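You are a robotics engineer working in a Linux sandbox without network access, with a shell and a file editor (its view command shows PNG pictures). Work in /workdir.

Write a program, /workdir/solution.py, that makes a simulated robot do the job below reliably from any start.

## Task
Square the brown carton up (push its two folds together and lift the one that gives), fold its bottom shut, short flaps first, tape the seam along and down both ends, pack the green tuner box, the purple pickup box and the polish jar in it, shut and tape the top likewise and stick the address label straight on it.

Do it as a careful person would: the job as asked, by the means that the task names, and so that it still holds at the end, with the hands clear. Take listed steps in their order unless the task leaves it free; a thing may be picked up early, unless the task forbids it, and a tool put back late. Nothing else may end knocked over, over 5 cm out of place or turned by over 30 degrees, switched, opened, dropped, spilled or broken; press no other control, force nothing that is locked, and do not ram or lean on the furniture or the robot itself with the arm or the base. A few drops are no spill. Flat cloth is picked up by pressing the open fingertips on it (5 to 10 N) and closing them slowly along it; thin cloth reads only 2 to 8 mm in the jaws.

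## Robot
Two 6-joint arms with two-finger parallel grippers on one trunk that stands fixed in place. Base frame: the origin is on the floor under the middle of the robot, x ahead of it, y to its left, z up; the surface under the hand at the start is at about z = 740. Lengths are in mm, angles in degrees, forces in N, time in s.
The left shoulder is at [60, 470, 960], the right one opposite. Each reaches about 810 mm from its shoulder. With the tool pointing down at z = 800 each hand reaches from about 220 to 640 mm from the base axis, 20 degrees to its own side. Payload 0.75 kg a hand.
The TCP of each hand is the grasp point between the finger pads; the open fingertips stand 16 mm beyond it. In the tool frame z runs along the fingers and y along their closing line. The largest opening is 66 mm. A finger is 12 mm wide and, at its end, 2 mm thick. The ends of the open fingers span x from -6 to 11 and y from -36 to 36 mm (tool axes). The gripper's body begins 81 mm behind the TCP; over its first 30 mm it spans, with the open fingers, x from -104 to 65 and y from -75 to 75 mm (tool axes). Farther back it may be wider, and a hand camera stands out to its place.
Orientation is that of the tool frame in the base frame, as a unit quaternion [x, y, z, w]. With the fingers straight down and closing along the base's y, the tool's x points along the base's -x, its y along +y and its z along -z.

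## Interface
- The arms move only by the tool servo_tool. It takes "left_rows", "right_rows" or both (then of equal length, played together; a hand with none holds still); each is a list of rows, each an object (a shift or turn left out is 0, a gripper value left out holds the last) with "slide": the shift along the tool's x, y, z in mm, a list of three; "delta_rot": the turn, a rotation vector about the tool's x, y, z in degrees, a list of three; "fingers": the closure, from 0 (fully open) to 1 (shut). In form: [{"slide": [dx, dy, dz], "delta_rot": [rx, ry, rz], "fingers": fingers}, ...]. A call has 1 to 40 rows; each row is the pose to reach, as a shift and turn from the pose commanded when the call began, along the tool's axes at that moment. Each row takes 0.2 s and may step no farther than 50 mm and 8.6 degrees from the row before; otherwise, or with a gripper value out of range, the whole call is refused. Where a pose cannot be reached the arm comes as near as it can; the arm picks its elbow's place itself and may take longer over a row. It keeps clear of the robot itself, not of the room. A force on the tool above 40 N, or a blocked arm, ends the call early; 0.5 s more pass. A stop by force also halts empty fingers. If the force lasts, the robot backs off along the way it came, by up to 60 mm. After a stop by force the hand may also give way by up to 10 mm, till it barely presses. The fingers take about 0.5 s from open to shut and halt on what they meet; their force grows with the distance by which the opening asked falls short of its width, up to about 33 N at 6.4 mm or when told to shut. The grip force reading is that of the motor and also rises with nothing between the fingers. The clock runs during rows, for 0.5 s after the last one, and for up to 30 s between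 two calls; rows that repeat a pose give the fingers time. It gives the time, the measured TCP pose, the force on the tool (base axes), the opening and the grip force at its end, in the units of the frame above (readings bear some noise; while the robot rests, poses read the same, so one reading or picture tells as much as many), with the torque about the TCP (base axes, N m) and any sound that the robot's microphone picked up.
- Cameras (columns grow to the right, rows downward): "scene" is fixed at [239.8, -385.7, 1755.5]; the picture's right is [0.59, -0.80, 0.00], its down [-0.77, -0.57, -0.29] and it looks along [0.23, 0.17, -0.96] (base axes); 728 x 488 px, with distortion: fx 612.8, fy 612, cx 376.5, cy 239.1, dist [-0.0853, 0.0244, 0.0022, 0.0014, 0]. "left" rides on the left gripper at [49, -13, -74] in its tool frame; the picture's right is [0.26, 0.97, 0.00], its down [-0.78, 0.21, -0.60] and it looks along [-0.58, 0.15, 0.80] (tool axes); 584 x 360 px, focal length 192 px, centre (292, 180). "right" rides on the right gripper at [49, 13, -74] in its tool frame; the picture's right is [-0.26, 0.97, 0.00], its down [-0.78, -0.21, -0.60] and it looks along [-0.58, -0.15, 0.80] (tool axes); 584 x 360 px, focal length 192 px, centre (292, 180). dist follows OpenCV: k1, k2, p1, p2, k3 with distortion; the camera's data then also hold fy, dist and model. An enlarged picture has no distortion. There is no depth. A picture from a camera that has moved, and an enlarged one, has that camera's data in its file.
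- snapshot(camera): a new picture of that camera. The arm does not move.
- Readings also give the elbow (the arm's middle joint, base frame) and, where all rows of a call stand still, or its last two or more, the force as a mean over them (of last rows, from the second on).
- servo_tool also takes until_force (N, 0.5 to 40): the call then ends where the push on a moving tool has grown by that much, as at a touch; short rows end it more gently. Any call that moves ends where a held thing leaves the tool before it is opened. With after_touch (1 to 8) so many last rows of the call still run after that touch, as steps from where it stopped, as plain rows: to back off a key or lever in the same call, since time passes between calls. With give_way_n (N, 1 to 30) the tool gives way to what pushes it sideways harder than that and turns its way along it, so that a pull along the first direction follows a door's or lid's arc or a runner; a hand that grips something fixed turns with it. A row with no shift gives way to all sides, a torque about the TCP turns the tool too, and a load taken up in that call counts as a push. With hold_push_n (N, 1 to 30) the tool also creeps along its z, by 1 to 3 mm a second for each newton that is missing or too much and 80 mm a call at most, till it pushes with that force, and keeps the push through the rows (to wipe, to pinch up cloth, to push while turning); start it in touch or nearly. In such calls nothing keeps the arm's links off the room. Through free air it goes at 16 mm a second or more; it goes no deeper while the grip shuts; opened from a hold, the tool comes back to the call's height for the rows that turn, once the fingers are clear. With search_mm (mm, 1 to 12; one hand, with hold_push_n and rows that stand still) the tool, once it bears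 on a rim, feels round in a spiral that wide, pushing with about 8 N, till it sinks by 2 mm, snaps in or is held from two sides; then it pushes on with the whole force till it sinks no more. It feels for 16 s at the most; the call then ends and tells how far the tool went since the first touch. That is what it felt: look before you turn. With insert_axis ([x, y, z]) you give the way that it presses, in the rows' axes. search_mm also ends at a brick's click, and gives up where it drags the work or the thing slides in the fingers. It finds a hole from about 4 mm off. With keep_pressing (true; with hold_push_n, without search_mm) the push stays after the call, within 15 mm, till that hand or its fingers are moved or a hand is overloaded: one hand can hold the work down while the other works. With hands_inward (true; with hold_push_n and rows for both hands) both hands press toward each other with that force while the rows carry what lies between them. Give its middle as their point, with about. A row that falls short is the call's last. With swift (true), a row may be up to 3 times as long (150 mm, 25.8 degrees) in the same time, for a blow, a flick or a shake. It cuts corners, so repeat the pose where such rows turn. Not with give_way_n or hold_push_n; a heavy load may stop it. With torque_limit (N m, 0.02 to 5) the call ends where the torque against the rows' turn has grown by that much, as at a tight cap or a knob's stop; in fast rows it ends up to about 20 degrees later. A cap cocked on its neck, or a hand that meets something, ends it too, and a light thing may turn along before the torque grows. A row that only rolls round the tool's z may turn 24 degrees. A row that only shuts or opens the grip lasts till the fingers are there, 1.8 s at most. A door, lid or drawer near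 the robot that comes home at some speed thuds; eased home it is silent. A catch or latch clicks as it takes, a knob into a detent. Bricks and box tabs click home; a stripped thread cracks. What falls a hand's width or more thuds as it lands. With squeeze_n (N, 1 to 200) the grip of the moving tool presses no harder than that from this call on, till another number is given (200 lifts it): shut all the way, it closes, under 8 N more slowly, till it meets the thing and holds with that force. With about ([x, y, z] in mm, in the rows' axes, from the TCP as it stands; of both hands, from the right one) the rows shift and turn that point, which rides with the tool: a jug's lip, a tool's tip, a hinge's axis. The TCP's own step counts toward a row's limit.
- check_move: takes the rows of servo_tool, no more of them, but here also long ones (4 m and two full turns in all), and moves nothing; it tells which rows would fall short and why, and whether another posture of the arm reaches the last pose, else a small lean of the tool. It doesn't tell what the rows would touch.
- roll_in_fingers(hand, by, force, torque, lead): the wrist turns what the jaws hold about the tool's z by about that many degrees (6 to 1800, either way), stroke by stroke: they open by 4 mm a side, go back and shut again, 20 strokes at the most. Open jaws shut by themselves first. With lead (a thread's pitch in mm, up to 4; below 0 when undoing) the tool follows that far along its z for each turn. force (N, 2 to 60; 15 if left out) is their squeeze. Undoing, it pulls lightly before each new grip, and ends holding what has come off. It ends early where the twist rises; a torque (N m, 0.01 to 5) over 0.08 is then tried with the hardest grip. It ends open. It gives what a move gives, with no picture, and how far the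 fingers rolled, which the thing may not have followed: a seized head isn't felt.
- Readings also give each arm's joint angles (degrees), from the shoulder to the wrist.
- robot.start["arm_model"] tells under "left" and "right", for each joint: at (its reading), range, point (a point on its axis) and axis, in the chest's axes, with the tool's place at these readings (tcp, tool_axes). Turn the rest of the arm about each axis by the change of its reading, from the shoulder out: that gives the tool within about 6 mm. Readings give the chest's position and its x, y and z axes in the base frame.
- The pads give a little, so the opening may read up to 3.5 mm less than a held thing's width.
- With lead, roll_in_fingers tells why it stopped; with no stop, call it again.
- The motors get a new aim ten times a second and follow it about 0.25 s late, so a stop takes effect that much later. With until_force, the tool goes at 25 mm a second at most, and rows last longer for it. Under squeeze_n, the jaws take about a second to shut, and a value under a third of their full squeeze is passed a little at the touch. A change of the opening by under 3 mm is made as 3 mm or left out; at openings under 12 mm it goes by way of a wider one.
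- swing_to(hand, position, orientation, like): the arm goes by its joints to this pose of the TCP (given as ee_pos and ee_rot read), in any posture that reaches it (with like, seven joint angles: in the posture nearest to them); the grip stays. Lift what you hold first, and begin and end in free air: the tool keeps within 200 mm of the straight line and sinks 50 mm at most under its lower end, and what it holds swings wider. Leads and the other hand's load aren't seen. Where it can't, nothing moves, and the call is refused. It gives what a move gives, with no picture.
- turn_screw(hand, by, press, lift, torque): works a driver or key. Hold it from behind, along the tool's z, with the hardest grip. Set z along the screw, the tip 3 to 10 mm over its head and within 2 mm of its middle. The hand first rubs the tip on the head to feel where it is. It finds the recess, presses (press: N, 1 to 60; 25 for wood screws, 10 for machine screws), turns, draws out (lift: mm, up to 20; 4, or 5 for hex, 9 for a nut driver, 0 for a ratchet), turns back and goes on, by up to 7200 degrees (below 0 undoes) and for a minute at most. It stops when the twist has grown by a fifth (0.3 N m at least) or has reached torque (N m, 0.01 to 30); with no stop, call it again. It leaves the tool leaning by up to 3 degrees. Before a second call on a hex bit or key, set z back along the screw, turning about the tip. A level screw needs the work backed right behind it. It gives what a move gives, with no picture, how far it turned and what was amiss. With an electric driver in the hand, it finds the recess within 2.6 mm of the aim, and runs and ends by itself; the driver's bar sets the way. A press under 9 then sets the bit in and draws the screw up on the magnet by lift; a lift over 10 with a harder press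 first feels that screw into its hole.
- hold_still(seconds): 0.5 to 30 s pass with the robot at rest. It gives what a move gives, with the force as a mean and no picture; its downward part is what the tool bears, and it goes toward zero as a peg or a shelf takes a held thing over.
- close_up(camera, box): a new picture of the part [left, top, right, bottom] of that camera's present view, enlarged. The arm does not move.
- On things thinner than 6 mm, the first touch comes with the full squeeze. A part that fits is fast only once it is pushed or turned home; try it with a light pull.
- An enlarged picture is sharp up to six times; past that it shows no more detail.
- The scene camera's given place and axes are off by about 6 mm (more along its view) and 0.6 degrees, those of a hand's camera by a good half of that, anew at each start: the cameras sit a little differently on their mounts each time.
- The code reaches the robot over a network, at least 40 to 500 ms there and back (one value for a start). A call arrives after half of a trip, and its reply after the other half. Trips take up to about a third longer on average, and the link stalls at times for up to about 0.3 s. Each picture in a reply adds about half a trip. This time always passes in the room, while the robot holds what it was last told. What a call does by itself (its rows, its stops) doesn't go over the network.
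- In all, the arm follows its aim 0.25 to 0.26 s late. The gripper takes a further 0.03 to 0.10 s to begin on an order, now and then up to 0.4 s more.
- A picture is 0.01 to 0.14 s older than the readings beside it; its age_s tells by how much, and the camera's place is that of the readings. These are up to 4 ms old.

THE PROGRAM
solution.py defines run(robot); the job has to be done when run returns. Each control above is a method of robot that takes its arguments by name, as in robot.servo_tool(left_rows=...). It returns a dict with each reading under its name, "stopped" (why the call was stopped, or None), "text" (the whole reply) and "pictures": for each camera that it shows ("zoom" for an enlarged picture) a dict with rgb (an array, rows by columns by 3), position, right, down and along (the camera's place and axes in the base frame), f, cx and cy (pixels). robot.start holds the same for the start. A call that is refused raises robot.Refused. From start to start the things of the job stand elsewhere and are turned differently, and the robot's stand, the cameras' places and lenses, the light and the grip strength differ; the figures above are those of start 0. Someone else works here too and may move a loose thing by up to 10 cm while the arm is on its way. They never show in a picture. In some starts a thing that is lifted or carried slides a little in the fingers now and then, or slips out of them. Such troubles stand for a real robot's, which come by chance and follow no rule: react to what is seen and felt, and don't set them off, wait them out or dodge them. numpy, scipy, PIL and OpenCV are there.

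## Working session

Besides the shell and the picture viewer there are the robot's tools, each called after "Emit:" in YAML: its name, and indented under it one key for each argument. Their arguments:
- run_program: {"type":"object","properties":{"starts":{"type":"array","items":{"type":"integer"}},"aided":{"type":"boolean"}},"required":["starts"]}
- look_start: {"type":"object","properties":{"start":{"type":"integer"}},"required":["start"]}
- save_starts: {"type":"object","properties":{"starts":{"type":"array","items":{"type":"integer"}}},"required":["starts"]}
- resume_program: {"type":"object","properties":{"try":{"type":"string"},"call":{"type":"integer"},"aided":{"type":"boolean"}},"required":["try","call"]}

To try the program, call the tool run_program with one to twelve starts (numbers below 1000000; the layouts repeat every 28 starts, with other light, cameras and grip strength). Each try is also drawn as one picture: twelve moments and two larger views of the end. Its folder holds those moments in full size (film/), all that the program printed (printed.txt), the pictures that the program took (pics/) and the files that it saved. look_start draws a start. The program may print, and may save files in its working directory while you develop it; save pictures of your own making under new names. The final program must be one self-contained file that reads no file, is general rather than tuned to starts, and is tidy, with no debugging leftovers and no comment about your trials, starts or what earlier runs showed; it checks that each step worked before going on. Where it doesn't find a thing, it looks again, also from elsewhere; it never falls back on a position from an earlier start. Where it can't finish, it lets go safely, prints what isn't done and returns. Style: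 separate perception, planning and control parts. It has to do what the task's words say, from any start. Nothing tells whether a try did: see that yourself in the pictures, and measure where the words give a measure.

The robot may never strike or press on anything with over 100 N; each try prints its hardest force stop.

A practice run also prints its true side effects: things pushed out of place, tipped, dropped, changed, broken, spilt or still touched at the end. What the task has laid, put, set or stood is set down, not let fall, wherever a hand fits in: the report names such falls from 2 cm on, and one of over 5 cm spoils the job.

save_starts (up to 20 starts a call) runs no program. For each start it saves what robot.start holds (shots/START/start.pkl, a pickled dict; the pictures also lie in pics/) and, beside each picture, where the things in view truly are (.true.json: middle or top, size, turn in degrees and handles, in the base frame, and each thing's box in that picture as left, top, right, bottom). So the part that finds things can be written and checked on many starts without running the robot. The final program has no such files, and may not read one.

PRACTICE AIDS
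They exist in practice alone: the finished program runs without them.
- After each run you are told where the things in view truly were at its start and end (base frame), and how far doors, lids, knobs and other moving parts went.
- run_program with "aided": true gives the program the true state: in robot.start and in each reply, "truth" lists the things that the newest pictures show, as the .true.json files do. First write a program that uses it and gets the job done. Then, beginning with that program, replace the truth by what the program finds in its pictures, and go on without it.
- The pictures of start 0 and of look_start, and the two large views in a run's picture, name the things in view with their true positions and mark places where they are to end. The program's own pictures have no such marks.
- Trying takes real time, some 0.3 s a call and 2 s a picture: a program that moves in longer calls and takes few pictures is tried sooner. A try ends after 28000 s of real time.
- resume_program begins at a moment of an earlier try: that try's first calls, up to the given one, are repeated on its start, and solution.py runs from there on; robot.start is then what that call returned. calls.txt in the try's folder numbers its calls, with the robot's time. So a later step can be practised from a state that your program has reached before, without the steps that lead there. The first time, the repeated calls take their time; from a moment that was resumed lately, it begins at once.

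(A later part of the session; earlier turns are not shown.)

```bash
cd /workdir; ls; wc -l dev/*.py; cat dev/job.py
```

```text
__pycache__
all.sh
dev
dev_ctx9
dry.py
lg.sh
mk.py
mk.sh
pics
runs
shots
sim.sh
solution.py
start0
tmp
   355 dev/base.py
   253 dev/base_old.py
    26 dev/bird.py
    27 dev/camerr.py
   133 dev/dbg.py
     6 dev/dry_more.py
    18 dev/e1.py
     6 dev/e2.py
    11 dev/e3.py
    12 dev/e4.py
    35 dev/e5.py
    18 dev/e6.py
    23 dev/e7.py
    16 dev/e8.py
     6 dev/ed.py
   217 dev/eye.py
   167 dev/find.py
    48 dev/fitcam.py
    27 dev/fitcam2.py
    32 dev/fitj.py
    30 dev/fitj2.py
    91 dev/geo.py
    20 dev/gun0.py
    23 dev/gungeo.py
   637 dev/job.py
    16 dev/lay.py
    19 dev/mont.py
    12 dev/mv.py
   522 dev/plan.py
    10 dev/plat.py
   183 dev/shape.py
   104 dev/sq.py
    49 dev/t1.py
    30 dev/t2.py
    26 dev/t3.py
    13 dev/t4.py
    21 dev/t5.py
    20 dev/t6.py
    13 dev/t7.py
    22 dev/t8.py
    13 dev/t9.py
    13 dev/viewcal.py
     5 dev/x.py
     7 dev/x2.py
  3335 total
OVERVIEWS = {'left': [((440, 150), -30, 65, 480), ((430, -230), -75, 48, 600), ((430, -230), -50, 45, 520, -50),
                      ((430, -230), -100, 42, 570, 40), ((430, -230), -75, 45, 520, 150), ((430, -120), -50, 65, 480, -110)],
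             'right': [((430, -230), 20, 60, 520), ((430, -230), 75, 45, 520), ((430, -230), -15, 48, 480, -20),
                       ((430, -230), 40, 75, 470, -60), ((430, -230), 50, 52, 470, 140), ((440, -560), -10, 65, 480)]}
REGIONS = {'flat carton': ((430, -140), (200, 220)), 'tape gun': ((480, -570), (220, 260)), 'label feeder': ((570, 110), (220, 230)),
           'leaflet': ((690, -170), (150, 220))}
TRIES = 5
STORE = ((10, -82), (10, 0), (10, 82))


class Job:
    """The steps of the job, and what is known between them."""

    def __init__(self, robot):
        self.rig = Rig(robot)
        self.sight = Sight(self.rig)
        self.things = dict(things_of_the_job(), carton=Carton())
        self.fixed = [Block(pose((600, 0, 780)), (900, 2400, 100)), Block(pose((760, -150, 880)), (400, 700, 280))]
        self.held = dict.fromkeys(HANDS)
        self.busy = []

    @property
    def carton(self):
        return self.things['carton']

    def blocks(self, *without):
        return self.fixed + [b for name, t in self.things.items() if t.values is not None and name not in without for b in t.blocks]

    def travel(self, hand, T, fingers=None, then=(), without=()):
        """Takes a hand round the obstacles to a pose from which it can go on through the poses in then."""
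        rig, other = self.rig, HANDS[hand == 'left']
        path = [T] + route(T, then, 60, 15)
        flip = int(min(ease(hand, path, 1), 12) > min(ease(hand, path, 0), 12) + 2)
        qs = postures(hand, T)
        if not qs or margin(qs[flip]) < 0:
            raise Trouble('the %s hand cannot reach' % hand)
        blocks = self.blocks(*without) + arm_blocks(other, rig.arm[other].q)
        rig.drive({hand: way_round(hand, rig.arm[hand].want, qs[flip], blocks, held=self.held[hand])},
                  None if fingers is None else {hand: fingers}, push={hand: np.zeros(3)})
        if not rig.reply['stopped'] and not (rig.arm[hand].in_step and np.linalg.norm(rig.arm[hand].lag) < 14):
            rig.swing(hand, qs[flip])

    def holds(self, hand, width):
        return max(width - 6, 0.8) < self.rig.arm[hand].width < width + 4

    def rest(self, hand):
        self.travel(hand, pose((290, 430 * SIDE[hand], 1010), level(0, 90)))

    def look_at(self, hand, point, distance=330.0, turn=0.0):
        """A picture of a point, from as steeply above as the arm can."""
        blocks = self.blocks()
        options = [(looking(hand, point, bearing(hand, point) + turn + t, down, d), abs(down - 62) / 60 + abs(t) / 90 + (d - distance) / 400)
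                   for t in (0, -20, 20) for down in (75, 62, 50, 40) for d in distance + vec(0, 70, 150, 250)]
        T, _ = best(options, lambda o: o[1] + strain(hand, o[:1]) + shortfall(clearance(o[:1], blocks), 40, 30), 'look')
        self.travel(hand, T)
        return self.sight.view(hand)

    def look_for(self, hand, thing, middle, reach):
        """Looks for a thing from several sides."""
        views = []
        for turn, distance in ((0, 380), (35, 420), (-35, 420), (0, 520)):
            views += [self.look_at(hand, (*middle, thing.z), distance, turn)]
            if locate(views[-1:], thing, middle, reach) or locate(views + [self.sight.view('scene')], thing, middle, reach):
                return
        raise Trouble('the %s is not to be seen' % thing.name)

    def survey(self):
        """Finds the things, and with them how far the arms' readings are off."""
        views, carton = [], self.things['flat carton']
        for i in range(len(OVERVIEWS['left'])):
            for hand in HANDS:
                point, *way = OVERVIEWS[hand][i]
                self.travel(hand, looking(hand, (*point, TABLE), *way), fingers=float(i not in (0, 5)))
            views += [self.sight.view(camera) for camera in HANDS + ('scene',) * (i in (0, 5))]
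        open_views = views[:2] + views[-3:-1]
        carton.values, _ = search(views, carton, *REGIONS[carton.name])
        if self.sight.calibrate([carton], views, open_views, (40, 30, 24, 16, 10, 6, 4)) < 0.6:
            raise Trouble('the flat carton is not to be seen')
        regions = {name: REGIONS.get(name, ((410, 130), (220, 260))) for name in ('tape gun', 'label feeder', *ITEMS)}
        found = [self.things[name] for name, region in regions.items() if locate(views, self.things[name], *region)]
        self.sight.calibrate([carton] + found, views, open_views, (6, 4, 3, 3))
        for name, region in regions.items():
            if self.things[name].values is None:
                self.look_for('right' if name == 'tape gun' else 'left', self.things[name], *region)
        locate_leaflet(views, self.things['leaflet'], *REGIONS['leaflet'])
        print('leaflet',self.things['leaflet'].values)
        self.fixed = []
        self.things['carton'], carton.values = lying(carton.frame, 2.0), None

    def pick(self, hand, thing, options):
        """Takes up a thing that is to be packed, by one of the options, which begin with a grasp and its cost; gives that option."""
        rig = self.rig
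        for _ in range(6):
            blocks = self.blocks(thing.name)
            before = thing.frame
            option = best(options, lambda g: pick_cost(hand, before @ g[0], blocks) + g[1], 'reach the ' + thing.name, 8)
            grasp = option[0]
            self.travel(hand, above(before @ grasp), 0, [before @ grasp])
            if not locate([self.sight.view(hand)], thing, thing.values[:2], 25):
                self.look_for(hand, thing, thing.values[:2], 150)
                continue
            if len(thing.turns) > 1:
                thing.values[2] = heading(before[:, 0]) + wrapped(thing.values[2] - heading(before[:, 0]), 180)
            if gap(before, thing.frame)[0] > 20 or gap(before, thing.frame)[1] > 15:
                continue
            T = thing.frame @ grasp
            rig.move(hand, above(T, 45), mm=20)
            rig.move(hand, T, mm=12)
            if not rig.reply['stopped'] and rig.arm[hand].lag[2] > -8:
                rig.grip(hand, 1)
                self.held[hand] = apply(inv(grasp), item_points(thing.name))
                rig.move(hand, *way_up(hand, T, self.held[hand], blocks), mm=15)
                if self.holds(hand, ITEMS[thing.name][1]):
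                    return option
                rig.move(hand, T, mm=15)
                rig.grip(hand, 0)
                self.held[hand] = None
            rig.move(hand, above(T))
        raise Trouble('the %s could not be taken up' % thing.name)

    def put(self, hand, T, closure=0.0):
        """Sets the held thing down from above and lets go."""
        rig, arm = self.rig, self.rig.arm[hand]
        rig.trim(hand)
        rig.move(hand, shifted(T, 12 * Z), mm=20)
        rig.move(hand, shifted(T, -2 * Z), mm=5)
        arm.load, arm.point, self.held[hand] = [], vec(0, 0, 16), None
        rig.grip(hand, closure)
        arm.bias[:] = 0

    def clear_table(self):
        """Sets the things that are to be packed on the robot's platform, where both hands reach them."""
        rig, waiting = self.rig, list(ITEMS)
        for spot in STORE:
            room = {name: min(pick_cost('left', self.things[name].frame @ g, self.blocks(name)) + cost for g, cost in grasps_of(name))
                    for name in waiting}
            thing = self.things[min(room, key=room.get)]
            grasp, _ = self.pick('left', thing, grasps_of(thing.name))
            upright = pose(grasp[:3, 3], jaws_level(grasp[:3, :3]))
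            turns = [t - heading(grasp[:3, 1]) for t in (90, 270)]
            turn = best(turns, lambda t: pick_cost('left', place(*spot, t, SHELF) @ upright, [POST]), 'reach the platform')
            T = place(*spot, turn, SHELF) @ upright
            self.travel('left', shifted(T, 60 * Z), then=[T], without=[thing.name])
            self.put('left', T)
            rig.move('left', shifted(T, 60 * Z))
            thing.values, thing.z = vec(*spot, turn), SHELF
            waiting.remove(thing.name)

    def watch(self, *hands):
        """Takes hands out of the way, to where they see the carton from their own side."""
        middle, blocks = self.carton.frame[:3, 3], self.blocks()
        for hand in hands:
            options = [(looking(hand, middle, -SIDE[hand] * azimuth, down, distance), abs(azimuth - 80) / 50 + abs(down - 42) / 30 + abs(distance - 500) / 200)
                       for azimuth in (65, 80, 95) for down in (32, 42, 52) for distance in (440, 500, 560)]
            T, _ = best(options, lambda o: o[1] + strain(hand, o[:1]) + shortfall(clearance(o[:1], blocks), 60, 30), 'watch the carton')
            self.travel(hand, T)

    def see_carton(self, flaps=3.0, others=()):
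        """Finds the carton anew, and tells whether it is where it was thought to be; others are what else it may be like."""
        before, free = self.carton, [h for h in HANDS if h not in self.busy]
        for attempt in range(3):
            if attempt == 1:
                self.watch(*free)
            views = [self.look_at(h, before.frame[:3, 3], 450) if attempt == 2 and h in free else self.sight.view(h) for h in HANDS]
            views += [self.sight.view('scene')]
            carton, agreement = fit_carton(views, before, flaps)
            if agreement < 0.7:
                guess = max((search_carton(views, c, 144, 35) for c in (before, *others)), key=lambda c: brown_area(views, c))
                carton, agreement = max([(carton, agreement), fit_carton(views, guess, flaps)], key=lambda pair: pair[1])
            if agreement > 0.55:
                self.things['carton'] = carton
                shift, turn = gap(carton.frame, before.frame)
                return attempt == 0 and shift < 20 and turn < 10
        raise Trouble('the carton is not to be seen')

    def slide_flat(self):
        """Presses on the flat carton and slides it to where there is room; tells whether it was there already."""
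        rig, here = self.rig, self.carton.base
        F = plan_flat(here, self.blocks('carton'))
        print('plan flat',F[:2,3],'%.0f'%heading(F[:,0]))
        if F is here:
            return True
        grasps = [pose((0, -85, 26), level(a, 90)) for a in range(0, 360, 30)]
        grasp = best(grasps, lambda g: strain('right', [above(here @ g), here @ g, F @ g]), 'slide the carton')
        self.watch('left')
        self.travel('right', above(here @ grasp), 0, [here @ grasp])
        if self.see_carton():
            rig.move('right', shifted(here @ grasp, 10 * Z), mm=20)
            rig.touch('right', -Z, 24, 3)
            height = rig.goal('right')[2, 3] - (here @ grasp)[2, 3]
            rig.move('right', shifted(here @ grasp, height * Z), push=-3 * Z)
            rig.move('right', shifted(F @ grasp, height * Z), mm=8, deg=2)
            rig.move('right', shifted(F @ grasp, height * Z), push=-3 * Z + 2.5 * unit((F - here)[:3, 3] + 1e-6))
            rig.move('right', shifted(F @ grasp, 20 * Z), above(F @ grasp), push=0 * Z)
            self.carton.values[:3] = lying(F, 0).values[:3]
            self.watch('right')
            return self.see_carton()
        return False

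    def lift_fold(self, force):
        """Pushes the lying carton's folds together, lifts the right one, and bends the corners past square so that they stay."""
        rig, corner = self.rig, self.carton.values[3]
        corner = corner if corner > 7 else 2.0
        ways = squarings(self.carton.base, self.blocks('carton'))
        way, slide = best(ways, ways.get, 'square the carton', 12)
        print('plan',way,slide,'%.1f'%ways[way,slide])
        stop = stop_pose(self.carton.base, *way)
        self.travel('left', shifted(stop, 60 * Z), 1, [stop])
        self.travel('right', notch_pose(self.carton.base, corner, -24, 70), 0)
        if not self.see_carton():
            return
        F, rise = self.carton.base, 0.0
        rig.both(shifted(stop_pose(F, *way), 12 * Z), notch_pose(F, corner, -24, 6), mm=15)
        if not rig.touch('left', -Z, 30, 6):
            raise Trouble('the left hand does not find the table')
        if corner < 7:
            rig.touch('right', -Z, 30, 2.5, 2)
            rise = np.clip(rig.at('right')[2, 3] - notch_pose(F, corner)[2, 3] + 8, -6, 6)
        rig.move('right', notch_pose(F, corner, -24, rise))
        rig.move('right', notch_pose(F, corner, -8, rise), mm=6)
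        if rig.touch('right', F[:3, 1], 56, 4):
            F = F @ pose((0, (rig.at('right') - notch_pose(F, corner))[:3, 3] @ F[:3, 1], 0))
            print('   rise %.1f shift %.1f'%(rise,(F-self.carton.base)[:3,3]@F[:3,1]))

            def lift(*angles):
                return [notch_pose(F, a, np.interp(a, (4, 8, 11, 20, 90), (8, 17, 17, 8, 4)), rise + np.interp(a, (60, 90), (0, -3)))
                        for a in np.arange(*angles)]

            squeeze = np.outer(np.interp(np.arange(30), (0, 5, 12, 29), (0, force, force, 0)), F[:3, 1])
            rig.play({'right': lift(corner + 1, corner + 30.5, 1.0), 'left': [rig.goal('left')]}, push={'right': squeeze, 'left': -squeeze}); show('lifted'); truth()
            if rig.arm['right'].lag @ F[:3, 1] > 13.5 and corner < 7:
                rig.play({'right': lift(corner + 30, corner, -2.0)})
            elif not rig.play({'right': lift(min(corner + 32, 90), 91, 2.0)})['stopped']:
                show('90','right'); truth()
                self.bend_corners(F, slide, rise - 3)
        rig.move('right', shifted(rig.goal('right'), 70 * Z - 20 * F[:3, 1]), mm=15)
        rig.move('left', shifted(rig.goal('left'), 30 * Z + 10 * F[:3, 1]))

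    def bend_corners(self, F, slide, rise):
        """Goes on from the lifted fold, past square and back."""
        rig = self.rig
        rig.move('left', shifted(rig.at('left'), 3 * Z))
        if slide:
            rig.both(*(shifted(rig.goal(h), -slide * F[:3, 1]) for h in HANDS), mm=8)
< truncated lines 306-457 >
...4','left'); truth()
        rig.play({'left': [low_pinch(H, low, a) for a in (LEVERED, LEVERED, *np.linspace(LEVERED, PINCH_FOLD, 7))]}, {'left': 1},
                 push={'left': -4 * Z}, loose=True); show('56','left'); truth()
        T = high_pinch(H, high, 50, 50)
        rig.move('right', pin[1], shifted(pin[1], 30 * Z - 45 * H[:3, 0]), mm=20, push=0 * Z); truth('unpinned')
        rig.move('right', T @ pose((0, 0, -55)), fingers=0.35)
        rig.move('right', T, mm=12)
        rig.grip('right', 1); show('taken'); truth()
        rows = [(10, 0), (18, 0), (26, 0)] + [(26, back) for back in (5, 10, 17, 25, 35, 47, 60)]
        rig.play({'left': [low_pinch(H, low, PINCH_FOLD - 3, *row) for row in rows], 'right': [high_pinch(H, high, 54, 54)]},
                 {'left': [1 - row[0] / 66 for row in rows]}, push={'left': np.zeros((len(rows), 3)), 'right': -3 * Z}, loose=True); show('handed'); truth()
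        for rows in (FLATTENING + TILTING, SHUTTING):
            self.flatten('right', H, high, rows, 13)
        rig.move('left', shifted(rig.goal('left'), 20 * H[:3, 0] + 60 * Z))
        self.busy.remove('left')

    def flatten(self, hand, H, grasp, rows, force):
        """Takes a hand on a long flap through rows of the flap's angle, the hand's turn and the opening, and presses."""
        self.rig.play({hand: [high_pinch(H, grasp, *row) for row in rows]}, {hand: [1 - row[2] / 66 * (row[2] > CARD) for row in rows]},
                      push={hand: [np.interp(row[0], (0, 56, 66, 91), (0, 3, 9, 13)) * -Z for row in rows]}, loose=True); show('flat',hand); truth()
        self.press_down(hand, self.rig.goal(hand), force, force + 3)

    def fold_front(self, grasp):
        """The left hand folds the front flap, and ends with a fingertip on either long flap."""
        self.take_flap('left', 'front', lambda: (grasp[:3], front_flap_path(self.carton, grasp)), FROM_THE_END)
        self.flatten('left', self.carton.hinge('front'), grasp, [(a, a, CARD) for a in range(0, 56, 6)] + FLATTENING + STRADDLING, 19)

    def close_flaps(self):
        """Folds the short flaps and then the long ones; the left hand stays on the seam."""
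        rig, blocks = self.rig, self.blocks('carton')
        spot = plan_work(self.carton.z, blocks, self.carton.values[:2])
        there = standing(spot, self.carton.z)
        back, pin = best(BACK_GRASPS, lambda g: back_flap_cost(there, g, blocks), 'fold the back flap', 12), plan_pin(there, blocks)
        hold, way = best(HOLDS, lambda g: front_flap_cost(there, g, blocks), 'fold the front flap', 12), plan_high_pinch(there, pin, blocks)
        pinning = pin_path(there, pin)
        print('plan',back,pin,way,hold)
        grasp = self.take_short('right', spot, arm_blocks('left', posture('left', back_flap_path(there, back)[0]))[2:])
        self.slide_standing(spot, grasp); truth('slid')
        self.pull_square(there, back)
        self.fold_right(grasp)
        self.travel('right', shifted(pinning[0], 25 * Z), 1, pinning)
        rig.move('right', *pinning[:2], mm=15, push=0 * Z)
        self.press_down('right', pinning[2], 11, 20)
        self.carton.values[6] = 100
        self.leave_flap('left')
        self.busy += HANDS
        self.fold_left(back)
        self.fold_back(back, pinning, way)
        self.carton.values[4:] = 90, 0, 90, 90
        self.fold_front(hold)
        self.carton.values[4:] = 90
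        rig.move('right', shifted(rig.goal('right'), 70 * Z), push=0 * Z, mm=20); show('hold','left')
        self.busy.remove('right')

    def take_gun(self):
        rig, gun = self.rig, self.things['tape gun']
        grasp = pose(29 * Z) @ GUN_GRASP
        for _ in range(TRIES):
            before = gun.frame
            self.travel('right', above(before @ grasp, 130), 0.2, [before @ grasp])
            if not locate([self.sight.view('right')], gun, gun.values[:2], 30):
                self.look_for('right', gun, gun.values[:2], 160)
            if gap(before, gun.frame)[0] > 20 or gap(before, gun.frame)[1] > 10:
                continue
            T = gun.frame @ grasp
            rig.move('right', above(T, 50), mm=20)
            rig.move('right', T, mm=12)
            rig.grip('right', 1)
            arm = rig.arm['right']
            arm.load, arm.point = [(3, apply(inv(GUN_GRASP), (-15, -8, 0)), 3 * Z)], apply(inv(GUN_GRASP), ROLLER)
            self.held['right'] = apply(inv(GUN_GRASP), GUN)
            rig.move('right', shifted(T, 110 * Z), mm=15); show('gun','right'); print('   gun err',err(gun))
            if self.holds('right', 22):
                return
            self.put('right', T)
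        raise Trouble('the tape gun could not be taken up')

    def return_gun(self):
        T = self.things['tape gun'].frame @ pose(29 * Z) @ GUN_GRASP
        self.travel('right', shifted(T, 90 * Z), then=[T], without=['tape gun'])
        self.put('right', T, 0.2)
        self.rig.move('right', above(T))

    def roll(self, U, rows, step=6.0):
        """Takes the roller from the first of some rows through the others."""
        rows = np.array(rows, float)
        counts = np.ceil(np.max(np.abs(np.diff(rows, axis=0)) / (step, step, 4, 3, 3), axis=1)).astype(int)
        rows = np.vstack([np.linspace(a, b, n + 1)[1:] for a, b, n in zip(rows, rows[1:], counts)])
        reply = self.rig.play({'right': gun_path(U, rows)}, push={'right': [U[:3, :3] @ vec(r[3], 0, r[4]) for r in rows]}, loose=True)
        show_gun(U)
        return reply

    def tape(self):
        """Tapes the seam, which the left hand holds shut, from the right end wall to the left one."""
        rig = self.rig
        self.watch('right')
        self.see_carton()
        U, slope = self.carton.seam, best(SLOPES, lambda s: tape_cost(self.carton, s), 'reach the seam', 12)
        point, way = plan_steadying(self.carton, slope, self.blocks('carton'))
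        print('plan',slope,point,way)
        self.take_gun()
        path = gun_path(U, TAPE_UP + TAPE_ALONG)
        self.travel('right', gun_pose(U, -175, -45, -25), then=path, without=['tape gun'])
        rig.move('right', path[0])
        rig.trim('right')
        self.roll(U, TAPE_UP[:4]); self.roll(U, TAPE_UP[3:])
        rig.move('left', shifted(rig.goal('left'), 20 * Z + 25 * U[:3, 0]), push=0 * Z, mm=15)
        rig.move('left', reaching(U, np.add(point, (20, -10, 25)), way), reaching(U, np.add(point, (0, 0, 6)), way), fingers=1)
        rig.move('left', reaching(U, np.add(point, (0, 0, -2)), way), mm=2, push=-12 * Z); show('steady','left')
        self.roll(U, TAPE_UP[-1:] + TAPE_ALONG, 9); truth()
        draw, cut = tape_off(slope)
        self.roll(U, TAPE_ALONG[-1:] + draw, 5); zoom(apply(U,(130,0,0)),130)
        for rows in zip(draw[-1:] + cut, cut):
            if 'snap' in self.roll(U, rows)['text']:
                break
        truth()
        rig.move('right', shifted(rig.goal('right'), 25 * U[:3, 0] + 15 * Z), push=0 * Z, mm=10)
        rig.move('right', shifted(rig.goal('right'), 110 * Z + 50 * U[:3, 1]), mm=20)
        rig.arm['right'].bias[:] = 0
        self.busy.remove('left')
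        rig.move('left', shifted(rig.goal('left'), 50 * Z), push=0 * Z); zoom(apply(U,(130,0,0)),130)
        self.return_gun()

    def wipe_tail(self):
        """The right hand holds the carton down while the left one smooths the tape's tail on to the end wall."""
        rig, blocks = self.rig, self.blocks('carton')
        for _ in range(TRIES):
            U, down = self.carton.seam, best(WIPES, lambda d: wipe_cost(self.carton, d, blocks), 'reach the tail', 12)
            way = best([(azimuth, 80, roll) for azimuth in (-20, 0, 20) for roll in (0, 180)],
                       lambda w: strain('right', [reaching(U, (-45, 0, z), w) for z in (90, 0)]), 'hold the carton')
            self.travel('right', reaching(U, (-45, 0, 90), way), 0)
            self.travel('left', shifted(wipe_path(U, down)[0], 40 * Z), 0.7, wipe_path(U, down))
            if self.see_carton(1.0):
                break
        U = self.carton.seam
        path = wipe_path(U, down); rig.robot.snapshot(camera='left')
        rig.move('right', reaching(U, (-45, 0, SURFACE + 6), way), mm=15)
        rig.move('right', reaching(U, (-45, 0, SURFACE - 2), way), mm=2, push=-13 * Z)
        rig.move('left', *path[:2], mm=12)
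        rig.move('left', path[2], mm=5, push=-3 * U[:3, 0])
        rig.move('left', *path[3:5], mm=6); show('wiped'); truth()
        rig.move('left', path[5], shifted(path[5], 30 * U[:3, 0] + 40 * Z), push=0 * Z, mm=15); rig.robot.snapshot(camera='left')
        rig.move('right', reaching(U, (-45, 0, 90), way), push=0 * Z, mm=20)

    def turn_over(self):
        """Takes the carton between both hands, rolls it over and sets it down on its bottom."""
        rig = self.rig
        for _ in range(TRIES):
            spot, rows, grasps = plan_turning(self.carton, self.blocks('carton'))
            print('plan',spot,grasps)
            for hand in HANDS:
                path = carrying_path(rows, hand, *grasps[hand])
                self.travel(hand, path[0], 0, path[1:])
            if self.see_carton(1.0):
                break
        start = self.carton.frame @ pose(R=rot(X, 180)) @ BALANCE
        rows = [(blend(start, rows[0][0], min(1, i / 20)) @ inv(rows[0][0]) @ M, a, b) for i, (M, a, b) in enumerate(rows)]
        paths = {h: carrying_path(rows, h, *grasps[h])[1:-1] for h in HANDS}
        inward = {h: [-SIDE[h] * M[:3, 0] for M, _, _ in rows] for h in HANDS}
        rig.both(*(shifted(paths[h][0], -16 * inward[h][0]) for h in HANDS), mm=15)
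        rig.both(*(paths[h][0] for h in HANDS), mm=4)
        rig.play({h: paths[h][:1] * 4 for h in HANDS}, push={h: 11 * inward[h][0] for h in HANDS}); show('held'); truth()
        for a, b in ((1, 25), (25, 57), (57, 81)):
            rig.play({h: paths[h][a:b] for h in HANDS}, push={h: 11 * np.array(inward[h][a:b]) for h in HANDS}, loose=True); show('turning'); truth()
        rig.both(*(shifted(paths[h][-1], -3 * Z) for h in HANDS), loose=True)
        rig.both(*(shifted(paths[h][-1], -12 * inward[h][-1]) for h in HANDS), mm=3, push=dict.fromkeys(HANDS, 0 * Z), loose=True)
        rig.both(*(shifted(paths[h][-1], -20 * inward[h][-1] + 45 * Z) for h in HANDS), mm=15)
        self.things['carton'] = standing(spot, Carton.TOP_UP)
        self.watch(*HANDS)
        self.see_carton()

    def pack(self):
        """Takes the things from the platform and sets them in the carton."""
        rig, inside = self.rig, []
        for name in PACKING:
            thing = self.things[name]
            self.watch('left')
            grasp, cost, turn = self.pick('right', thing, packings('right', self.carton, name, wall_blocks(self.carton) + inside))
            print('plan pack',name[:5],I(grasp[:3,3]),I(100*grasp[:3,2]),'%.1f'%cost)
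            thing.values = None
            for _ in range(TRIES):
                path = packing_path(packed_frame(self.carton, name, turn) @ grasp)
                self.travel('right', path[0], then=path)
                if self.see_carton():
                    break
            F = packed_frame(self.carton, name, turn)
            path = packing_path(F @ grasp)
            rig.trim('right')
            rig.move('right', *path[:-1], mm=15)
            self.put('right', path[-1]); show('put','right')
            rig.move('right', path[0], mm=20)
            inside.append(standing_block(F, ITEMS[name])); rig.robot.snapshot(camera='right'); print('   in', I(F[:3,3]), TRUTH.get(name,{}).get('centre'))

    def take_label(self):
        """Pinches the label where it stands out from the feeder and peels it off; gives the pinch and how to lay the label."""
        rig, feeder = self.rig, self.things['label feeder']
        for _ in range(TRIES):
            middle = apply(feeder.frame, ON_FEEDER[:3, 3])
            if not locate([self.look_at('left', middle, 240)], feeder, feeder.values[:2], 30):
                self.look_for('left', feeder, feeder.values[:2], 160)
            pinch, slope, *laying = plan_label(feeder, self.carton, self.blocks('label feeder', 'carton'))
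            print('plan label',pinch,slope,laying,err(feeder))
            path = peeling_path(feeder.frame @ ON_FEEDER, pinch, slope)
            self.travel('left', path[0], 0.55, path)
            rig.move('left', path[1], mm=15)
            rig.trim('left')
            rig.move('left', path[2], mm=6); zoom(middle,70); zoom(middle,70,'right')
            rig.grip('left', 1); show('pinched','left')
            rig.move('left', *path[3:5], mm=3, loose=True); show('peeled','left'); zoom(middle,70); zoom(middle,70,'right')
            rig.move('left', path[5], mm=10, loose=True); show('up','left'); print('   ',TRUTH.get('address label'))
            self.held['left'] = lattice((-55, 65), (0,), (16, 75))
            return pinch, *laying

    def dab(self, F, way, points):
        """The right hand's fingertips press on a label at points that are each given by x and the jaws' opening."""
        steps = [(x, opening, z, force) for x, opening in points for z, force in ((9, 0), (9, 0), (4, 0), (0, 3), (-1, 8), (-1, 8), (-1, 8), (9, 0))]
        self.rig.play({'right': [reaching(F, (x, 0, z), way) for x, _, z, _ in steps]}, {'right': [1 - s[1] / 66 for s in steps]},
                      push={'right': [-s[3] * Z for s in steps]}, loose=True)

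    def label(self):
        """Lays the label on the carton's top, across the seam's direction, and presses it on."""
        rig = self.rig
        self.watch('right')
        pinch, slope, shift = self.take_label()
        F = label_place(self.carton, shift)
        path = laying_path(F, pinch, slope)
        way = plan_dabbing(F, path[4])
        self.travel('left', path[0], then=path)
        self.travel('right', reaching(F, (50, 0, 110), way), 0)
        rig.move('left', path[1], mm=12)
        rig.trim('left'); rig.move('left', path[1]); zoom(F[:3,3],70); zoom(F[:3,3],70,'right'); print('   ',TRUTH.get('address label'))
        rig.move('left', *path[2:5], mm=2.5, loose=True); show('laid','left'); zoom(F[:3,3],70,'right')
        rig.move('right', reaching(F, (14, 0, 20), way), mm=15)
        self.dab(F, way, [(14, 58), (14, 30), (14, 0)])
        rig.move('right', reaching(F, (8, 0, 4), way), reaching(F, (8, 0, -1), way), mm=3, push=-8 * Z)
        rig.move('left', shifted(path[4], 5 * Z), fingers=0.82, loose=True)
        rig.move('left', path[5], mm=3, loose=True); show('left off'); zoom(F[:3,3],70)
        rig.move('left', path[6], mm=15, loose=True)
        self.held['left'], rig.arm['left'].bias[:] = None, 0
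        rig.move('right', reaching(F, (8, 0, 9), way), push=0 * Z)
        self.dab(F, way, [(0, 0), (0, 30), (0, 58), (-14, 58), (-14, 30), (-14, 0)])
        rig.move('right', reaching(F, (12, 0, 90), way), fingers=0, loose=True); zoom(F[:3,3],70); zoom(F[:3,3],70,'right'); print('   ',I(F[:3,3]),'%.0f'%heading(F[:,0]),TRUTH.get('address label'))
```

```bash
cd /workdir; sed -n 232,392p dev/job.py
```

```text
                rig.play({'right': lift(corner + 30, corner, -2.0)})
            elif not rig.play({'right': lift(min(corner + 32, 90), 91, 2.0)})['stopped']:
                show('90','right'); truth()
                self.bend_corners(F, slide, rise - 3)
        rig.move('right', shifted(rig.goal('right'), 70 * Z - 20 * F[:3, 1]), mm=15)
        rig.move('left', shifted(rig.goal('left'), 30 * Z + 10 * F[:3, 1]))

    def bend_corners(self, F, slide, rise):
        """Goes on from the lifted fold, past square and back."""
        rig = self.rig
        rig.move('left', shifted(rig.at('left'), 3 * Z))
        if slide:
            rig.both(*(shifted(rig.goal(h), -slide * F[:3, 1]) for h in HANDS), mm=8)
            F = F @ pose((0, -slide, 0))
        rig.move('left', shifted(rig.goal('left'), 12 * F[:3, 1] + 20 * Z), mm=15)
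        self.things['carton'] = lying(F, 90.0)
        self.watch('left'); truth('slid')
        rig.play({'right': [notch_pose(F, a, 4, rise) for a in np.linspace(90, OVERBENT, 16)]}); show('over','right'); truth()
        rig.play({'right': [notch_pose(F, a, 4, rise + 5) for a in np.linspace(OVERBENT, 84, 14)]})

    def square_up(self):
        for attempt in range(TRIES + 2):
            if self.carton.values[3] < 12 and not self.slide_flat():
                continue
            self.lift_fold(min(3 + 3 * attempt, 12))
            self.watch('right', 'left')
            self.see_carton(others=[lying(self.carton.base, a) for a in (2, 25, 50, 70, 90)])
            if self.carton.values[3] > 70:
                return
        raise Trouble('the carton would not open')

    def stand_up(self):
        """Takes the squared carton by a short flap and stands it up, its bottom on top."""
        rig = self.rig
        for _ in range(TRIES):
            hand, (spot, grasp) = 'right', plan_tipping(self.carton.base, self.blocks('carton'))
            W = place(*spot)
            print('plan',spot,grasp)
            path = tipping_path(self.carton.base, W, grasp)
            self.travel(hand, shifted(path[0], 90 * Z), 0.3, path)
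            if not self.see_carton():
                continue
            F, corner = self.carton.base, self.carton.values[3]
            lean = -(grasp[1] + 88.5) / np.tan(np.radians(corner)) * F[:3, 1]
            rig.move(hand, *(shifted(tipping_pose(F, W, 0, grasp, back), lean) for back in (42, 0)), mm=12)
            rig.grip(hand, 1)
            if self.holds(hand, CARD):
                rig.move(hand, tipping_pose(F, W, 0, grasp), mm=6)
                rig.play({hand: [tipping_pose(F, W, a, grasp) for a in np.arange(2.5, 91, 2.5)]}); show('up',hand)
                self.things['carton'] = Carton((*spot[:2], spot[2] + 6, 82, 0, 0, 0, 0), Carton.BOTTOM_UP)
            rig.grip(hand, 0.3)
            rig.move(hand, *(path[:1] if self.carton.z == Carton.LYING else path[-2:]), mm=12)
            self.watch(hand)
            self.see_carton(others=[lying(blend(F, W, k), 80) for k in (0, 1)])
            if self.carton.z == Carton.BOTTOM_UP:
                return
        raise Trouble('the carton could not be stood up')

    def take_flap(self, hand, side, plan, start=FROM_ABOVE):
        """A hand comes from start and pinches an upright flap; plan gives the grasp and poses that are to follow. Gives the grasp."""
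        rig = self.rig

        def on_it(away):
            H, angle = self.carton.hinge(side), self.carton.values[4 + SIDES.index(side)]
            return shifted(flap_pose(H, grasp, angle, angle), H[:3, :3] @ rot(X, -angle) @ (away * start))

        for _ in range(TRIES):
            grasp, then = plan()
            self.travel(hand, on_it(1), 0.3, then)
            if not self.see_carton():
                continue
            rig.move(hand, on_it(0.7), on_it(0), mm=12)
            rig.grip(hand, 1)
            if self.holds(hand, CARD):
                self.busy.append(hand)
                return grasp
            rig.grip(hand, 0.3)
            rig.move(hand, on_it(1))
        raise Trouble('the %s flap could not be taken' % side)

    def leave_flap(self, hand):
        self.rig.grip(hand, 0.3, push={hand: 0 * Z})
        self.rig.move(hand, shifted(self.rig.goal(hand), 75 * Z))
        self.busy.remove(hand)

    def take_short(self, side, spot=None, blocks=()):
        """The right hand takes a short flap, in such a way that it can fold it there or at the given spot; gives the grasp."""
        def plan():
            there, H = standing(spot, self.carton.z) if spot else self.carton, self.carton.hinge(side)
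            grasp = best(SHORT_GRASPS, lambda g: short_fold_cost(there, side, g, self.blocks('carton') + list(blocks))
                         + strain('right', [flap_pose(H, g, 0, 0, height=135)]), 'fold a short flap', 8)
            return grasp, [flap_pose(there.hinge(side), grasp, a, a) for a in (0, 48)]

        self.watch('left')
        return self.take_flap('right', side, plan)

    def slide_standing(self, spot, grasp):
        """Slides the carton by its right flap."""
        H = standing(spot, self.carton.z).hinge('right')
        self.rig.move('right', flap_pose(self.carton.hinge('right'), grasp, 0, 0), flap_pose(H, grasp, 0, 0), mm=6, deg=2)
        B = H @ inv(self.carton.hinge('right')) @ self.carton.base
        self.carton.values[:3] = *B[:2, 3], heading(B[:, 0])

    def pull_square(self, there, grasp):
        """The left hand takes the back flap and, against the right one, pulls the corners square."""
        path = back_flap_path(there, grasp)
        self.take_flap('left', 'back', lambda: (grasp, path))
        pull = 3 * there.frame[:3, 0] * (there.z == Carton.BOTTOM_UP)
        self.rig.both(path[0], self.rig.goal('right'), mm=5, deg=2, push={'left': pull, 'right': -pull}, loose=True)
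        self.things['carton'] = there; show('square'); truth()

    def move_to_work(self):
        for _ in range(TRIES):
            spot = plan_work(self.carton.z, self.blocks('carton'), self.carton.values[:2])
            shift, turn = gap(self.carton.base, place(*spot))
            if shift < 10 and turn < 4:
                return
            self.slide_standing(spot, self.take_short('right', spot))
            self.leave_flap('right')
            if self.see_carton():
                return

    def turn_flap(self, hand, H, grasp, rows, **options):
        """Takes a hand on a flap through rows of flap angle, hand's turn, opening and height; with no opening it pinches."""
        return self.rig.play({hand: [flap_pose(H, grasp, *row) for row in rows]},
                             {hand: [1.0 if row[2] <= CARD else 1 - row[2] / 66 for row in rows]}, loose=True, **options)

    def fold_right(self, grasp):
        """Bends the pinched right flap in, and pushes it on so far that it stays bent."""
        H = self.carton.hinge('right')
        self.turn_flap('right', H, grasp, [(a, a, CARD, 62) for a in np.linspace(0, 48, 9)] + fold_stages(48, SHORT_FOLD), push={'right': 0 * Z})
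        show('short','right'); truth()
        self.rig.move('right', *(shifted(flap_pose(H, grasp, 90, 0, 56, 58), z * Z) for z in (0, 115)), mm=20)
        self.busy.remove('right')
        self.carton.values[6] = 50

    def press_down(self, hand, T, force, most):
        """Takes a hand down to a pose against the flaps' spring, pushing as hard as it takes; gives that force."""
        rig, arm = self.rig, self.rig.arm[hand]
        rig.move(hand, T, mm=7, push=-force * Z, loose=True)
        for _ in range(TRIES):
            if abs(arm.lag[2]) < 4.5 or (arm.lag[2] < 0 and force >= most):
                break
            force = min(force - 2 * np.sign(arm.lag[2]), most)
            rig.move(hand, T, push=-force * Z, loose=True)
        show('press %.0f'%force,hand)
        return force

    def fold_left(self, grasp):
        """The left hand's inner finger bends the left flap in by its top, then pushes it down near its hinge."""
        rig = self.rig
        self.travel('left', shifted(left_push(self.carton.hinge('back'), grasp, -20, 62, 66), 50 * Z), 0, back_flap_path(self.carton, grasp)[1:])
        self.see_carton()
        H = self.carton.hinge('back')
        for radius, opening, angles in ((62, 66, np.arange(-20, 66, 5.0)), (39, 40, np.arange(15, 101, 5.0))):
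            rig.move('left', left_push(H, grasp, angles[0], 62, 66), mm=15, push=0 * Z)
            rig.move('left', left_push(H, grasp, angles[0], radius, opening), mm=10, fingers=1 - opening / 66)
            forces = [H[:3, :3] @ ry(-a) @ X * -crease_torque(a, WIDTH) / radius for a in angles]
            rig.play({'left': [left_push(H, grasp, a, radius, opening) for a in angles]}, push={'left': forces}); show('pushed','left'); truth()
        self.press_down('left', left_push(H, grasp, 100), 11, 19); truth('low')
```

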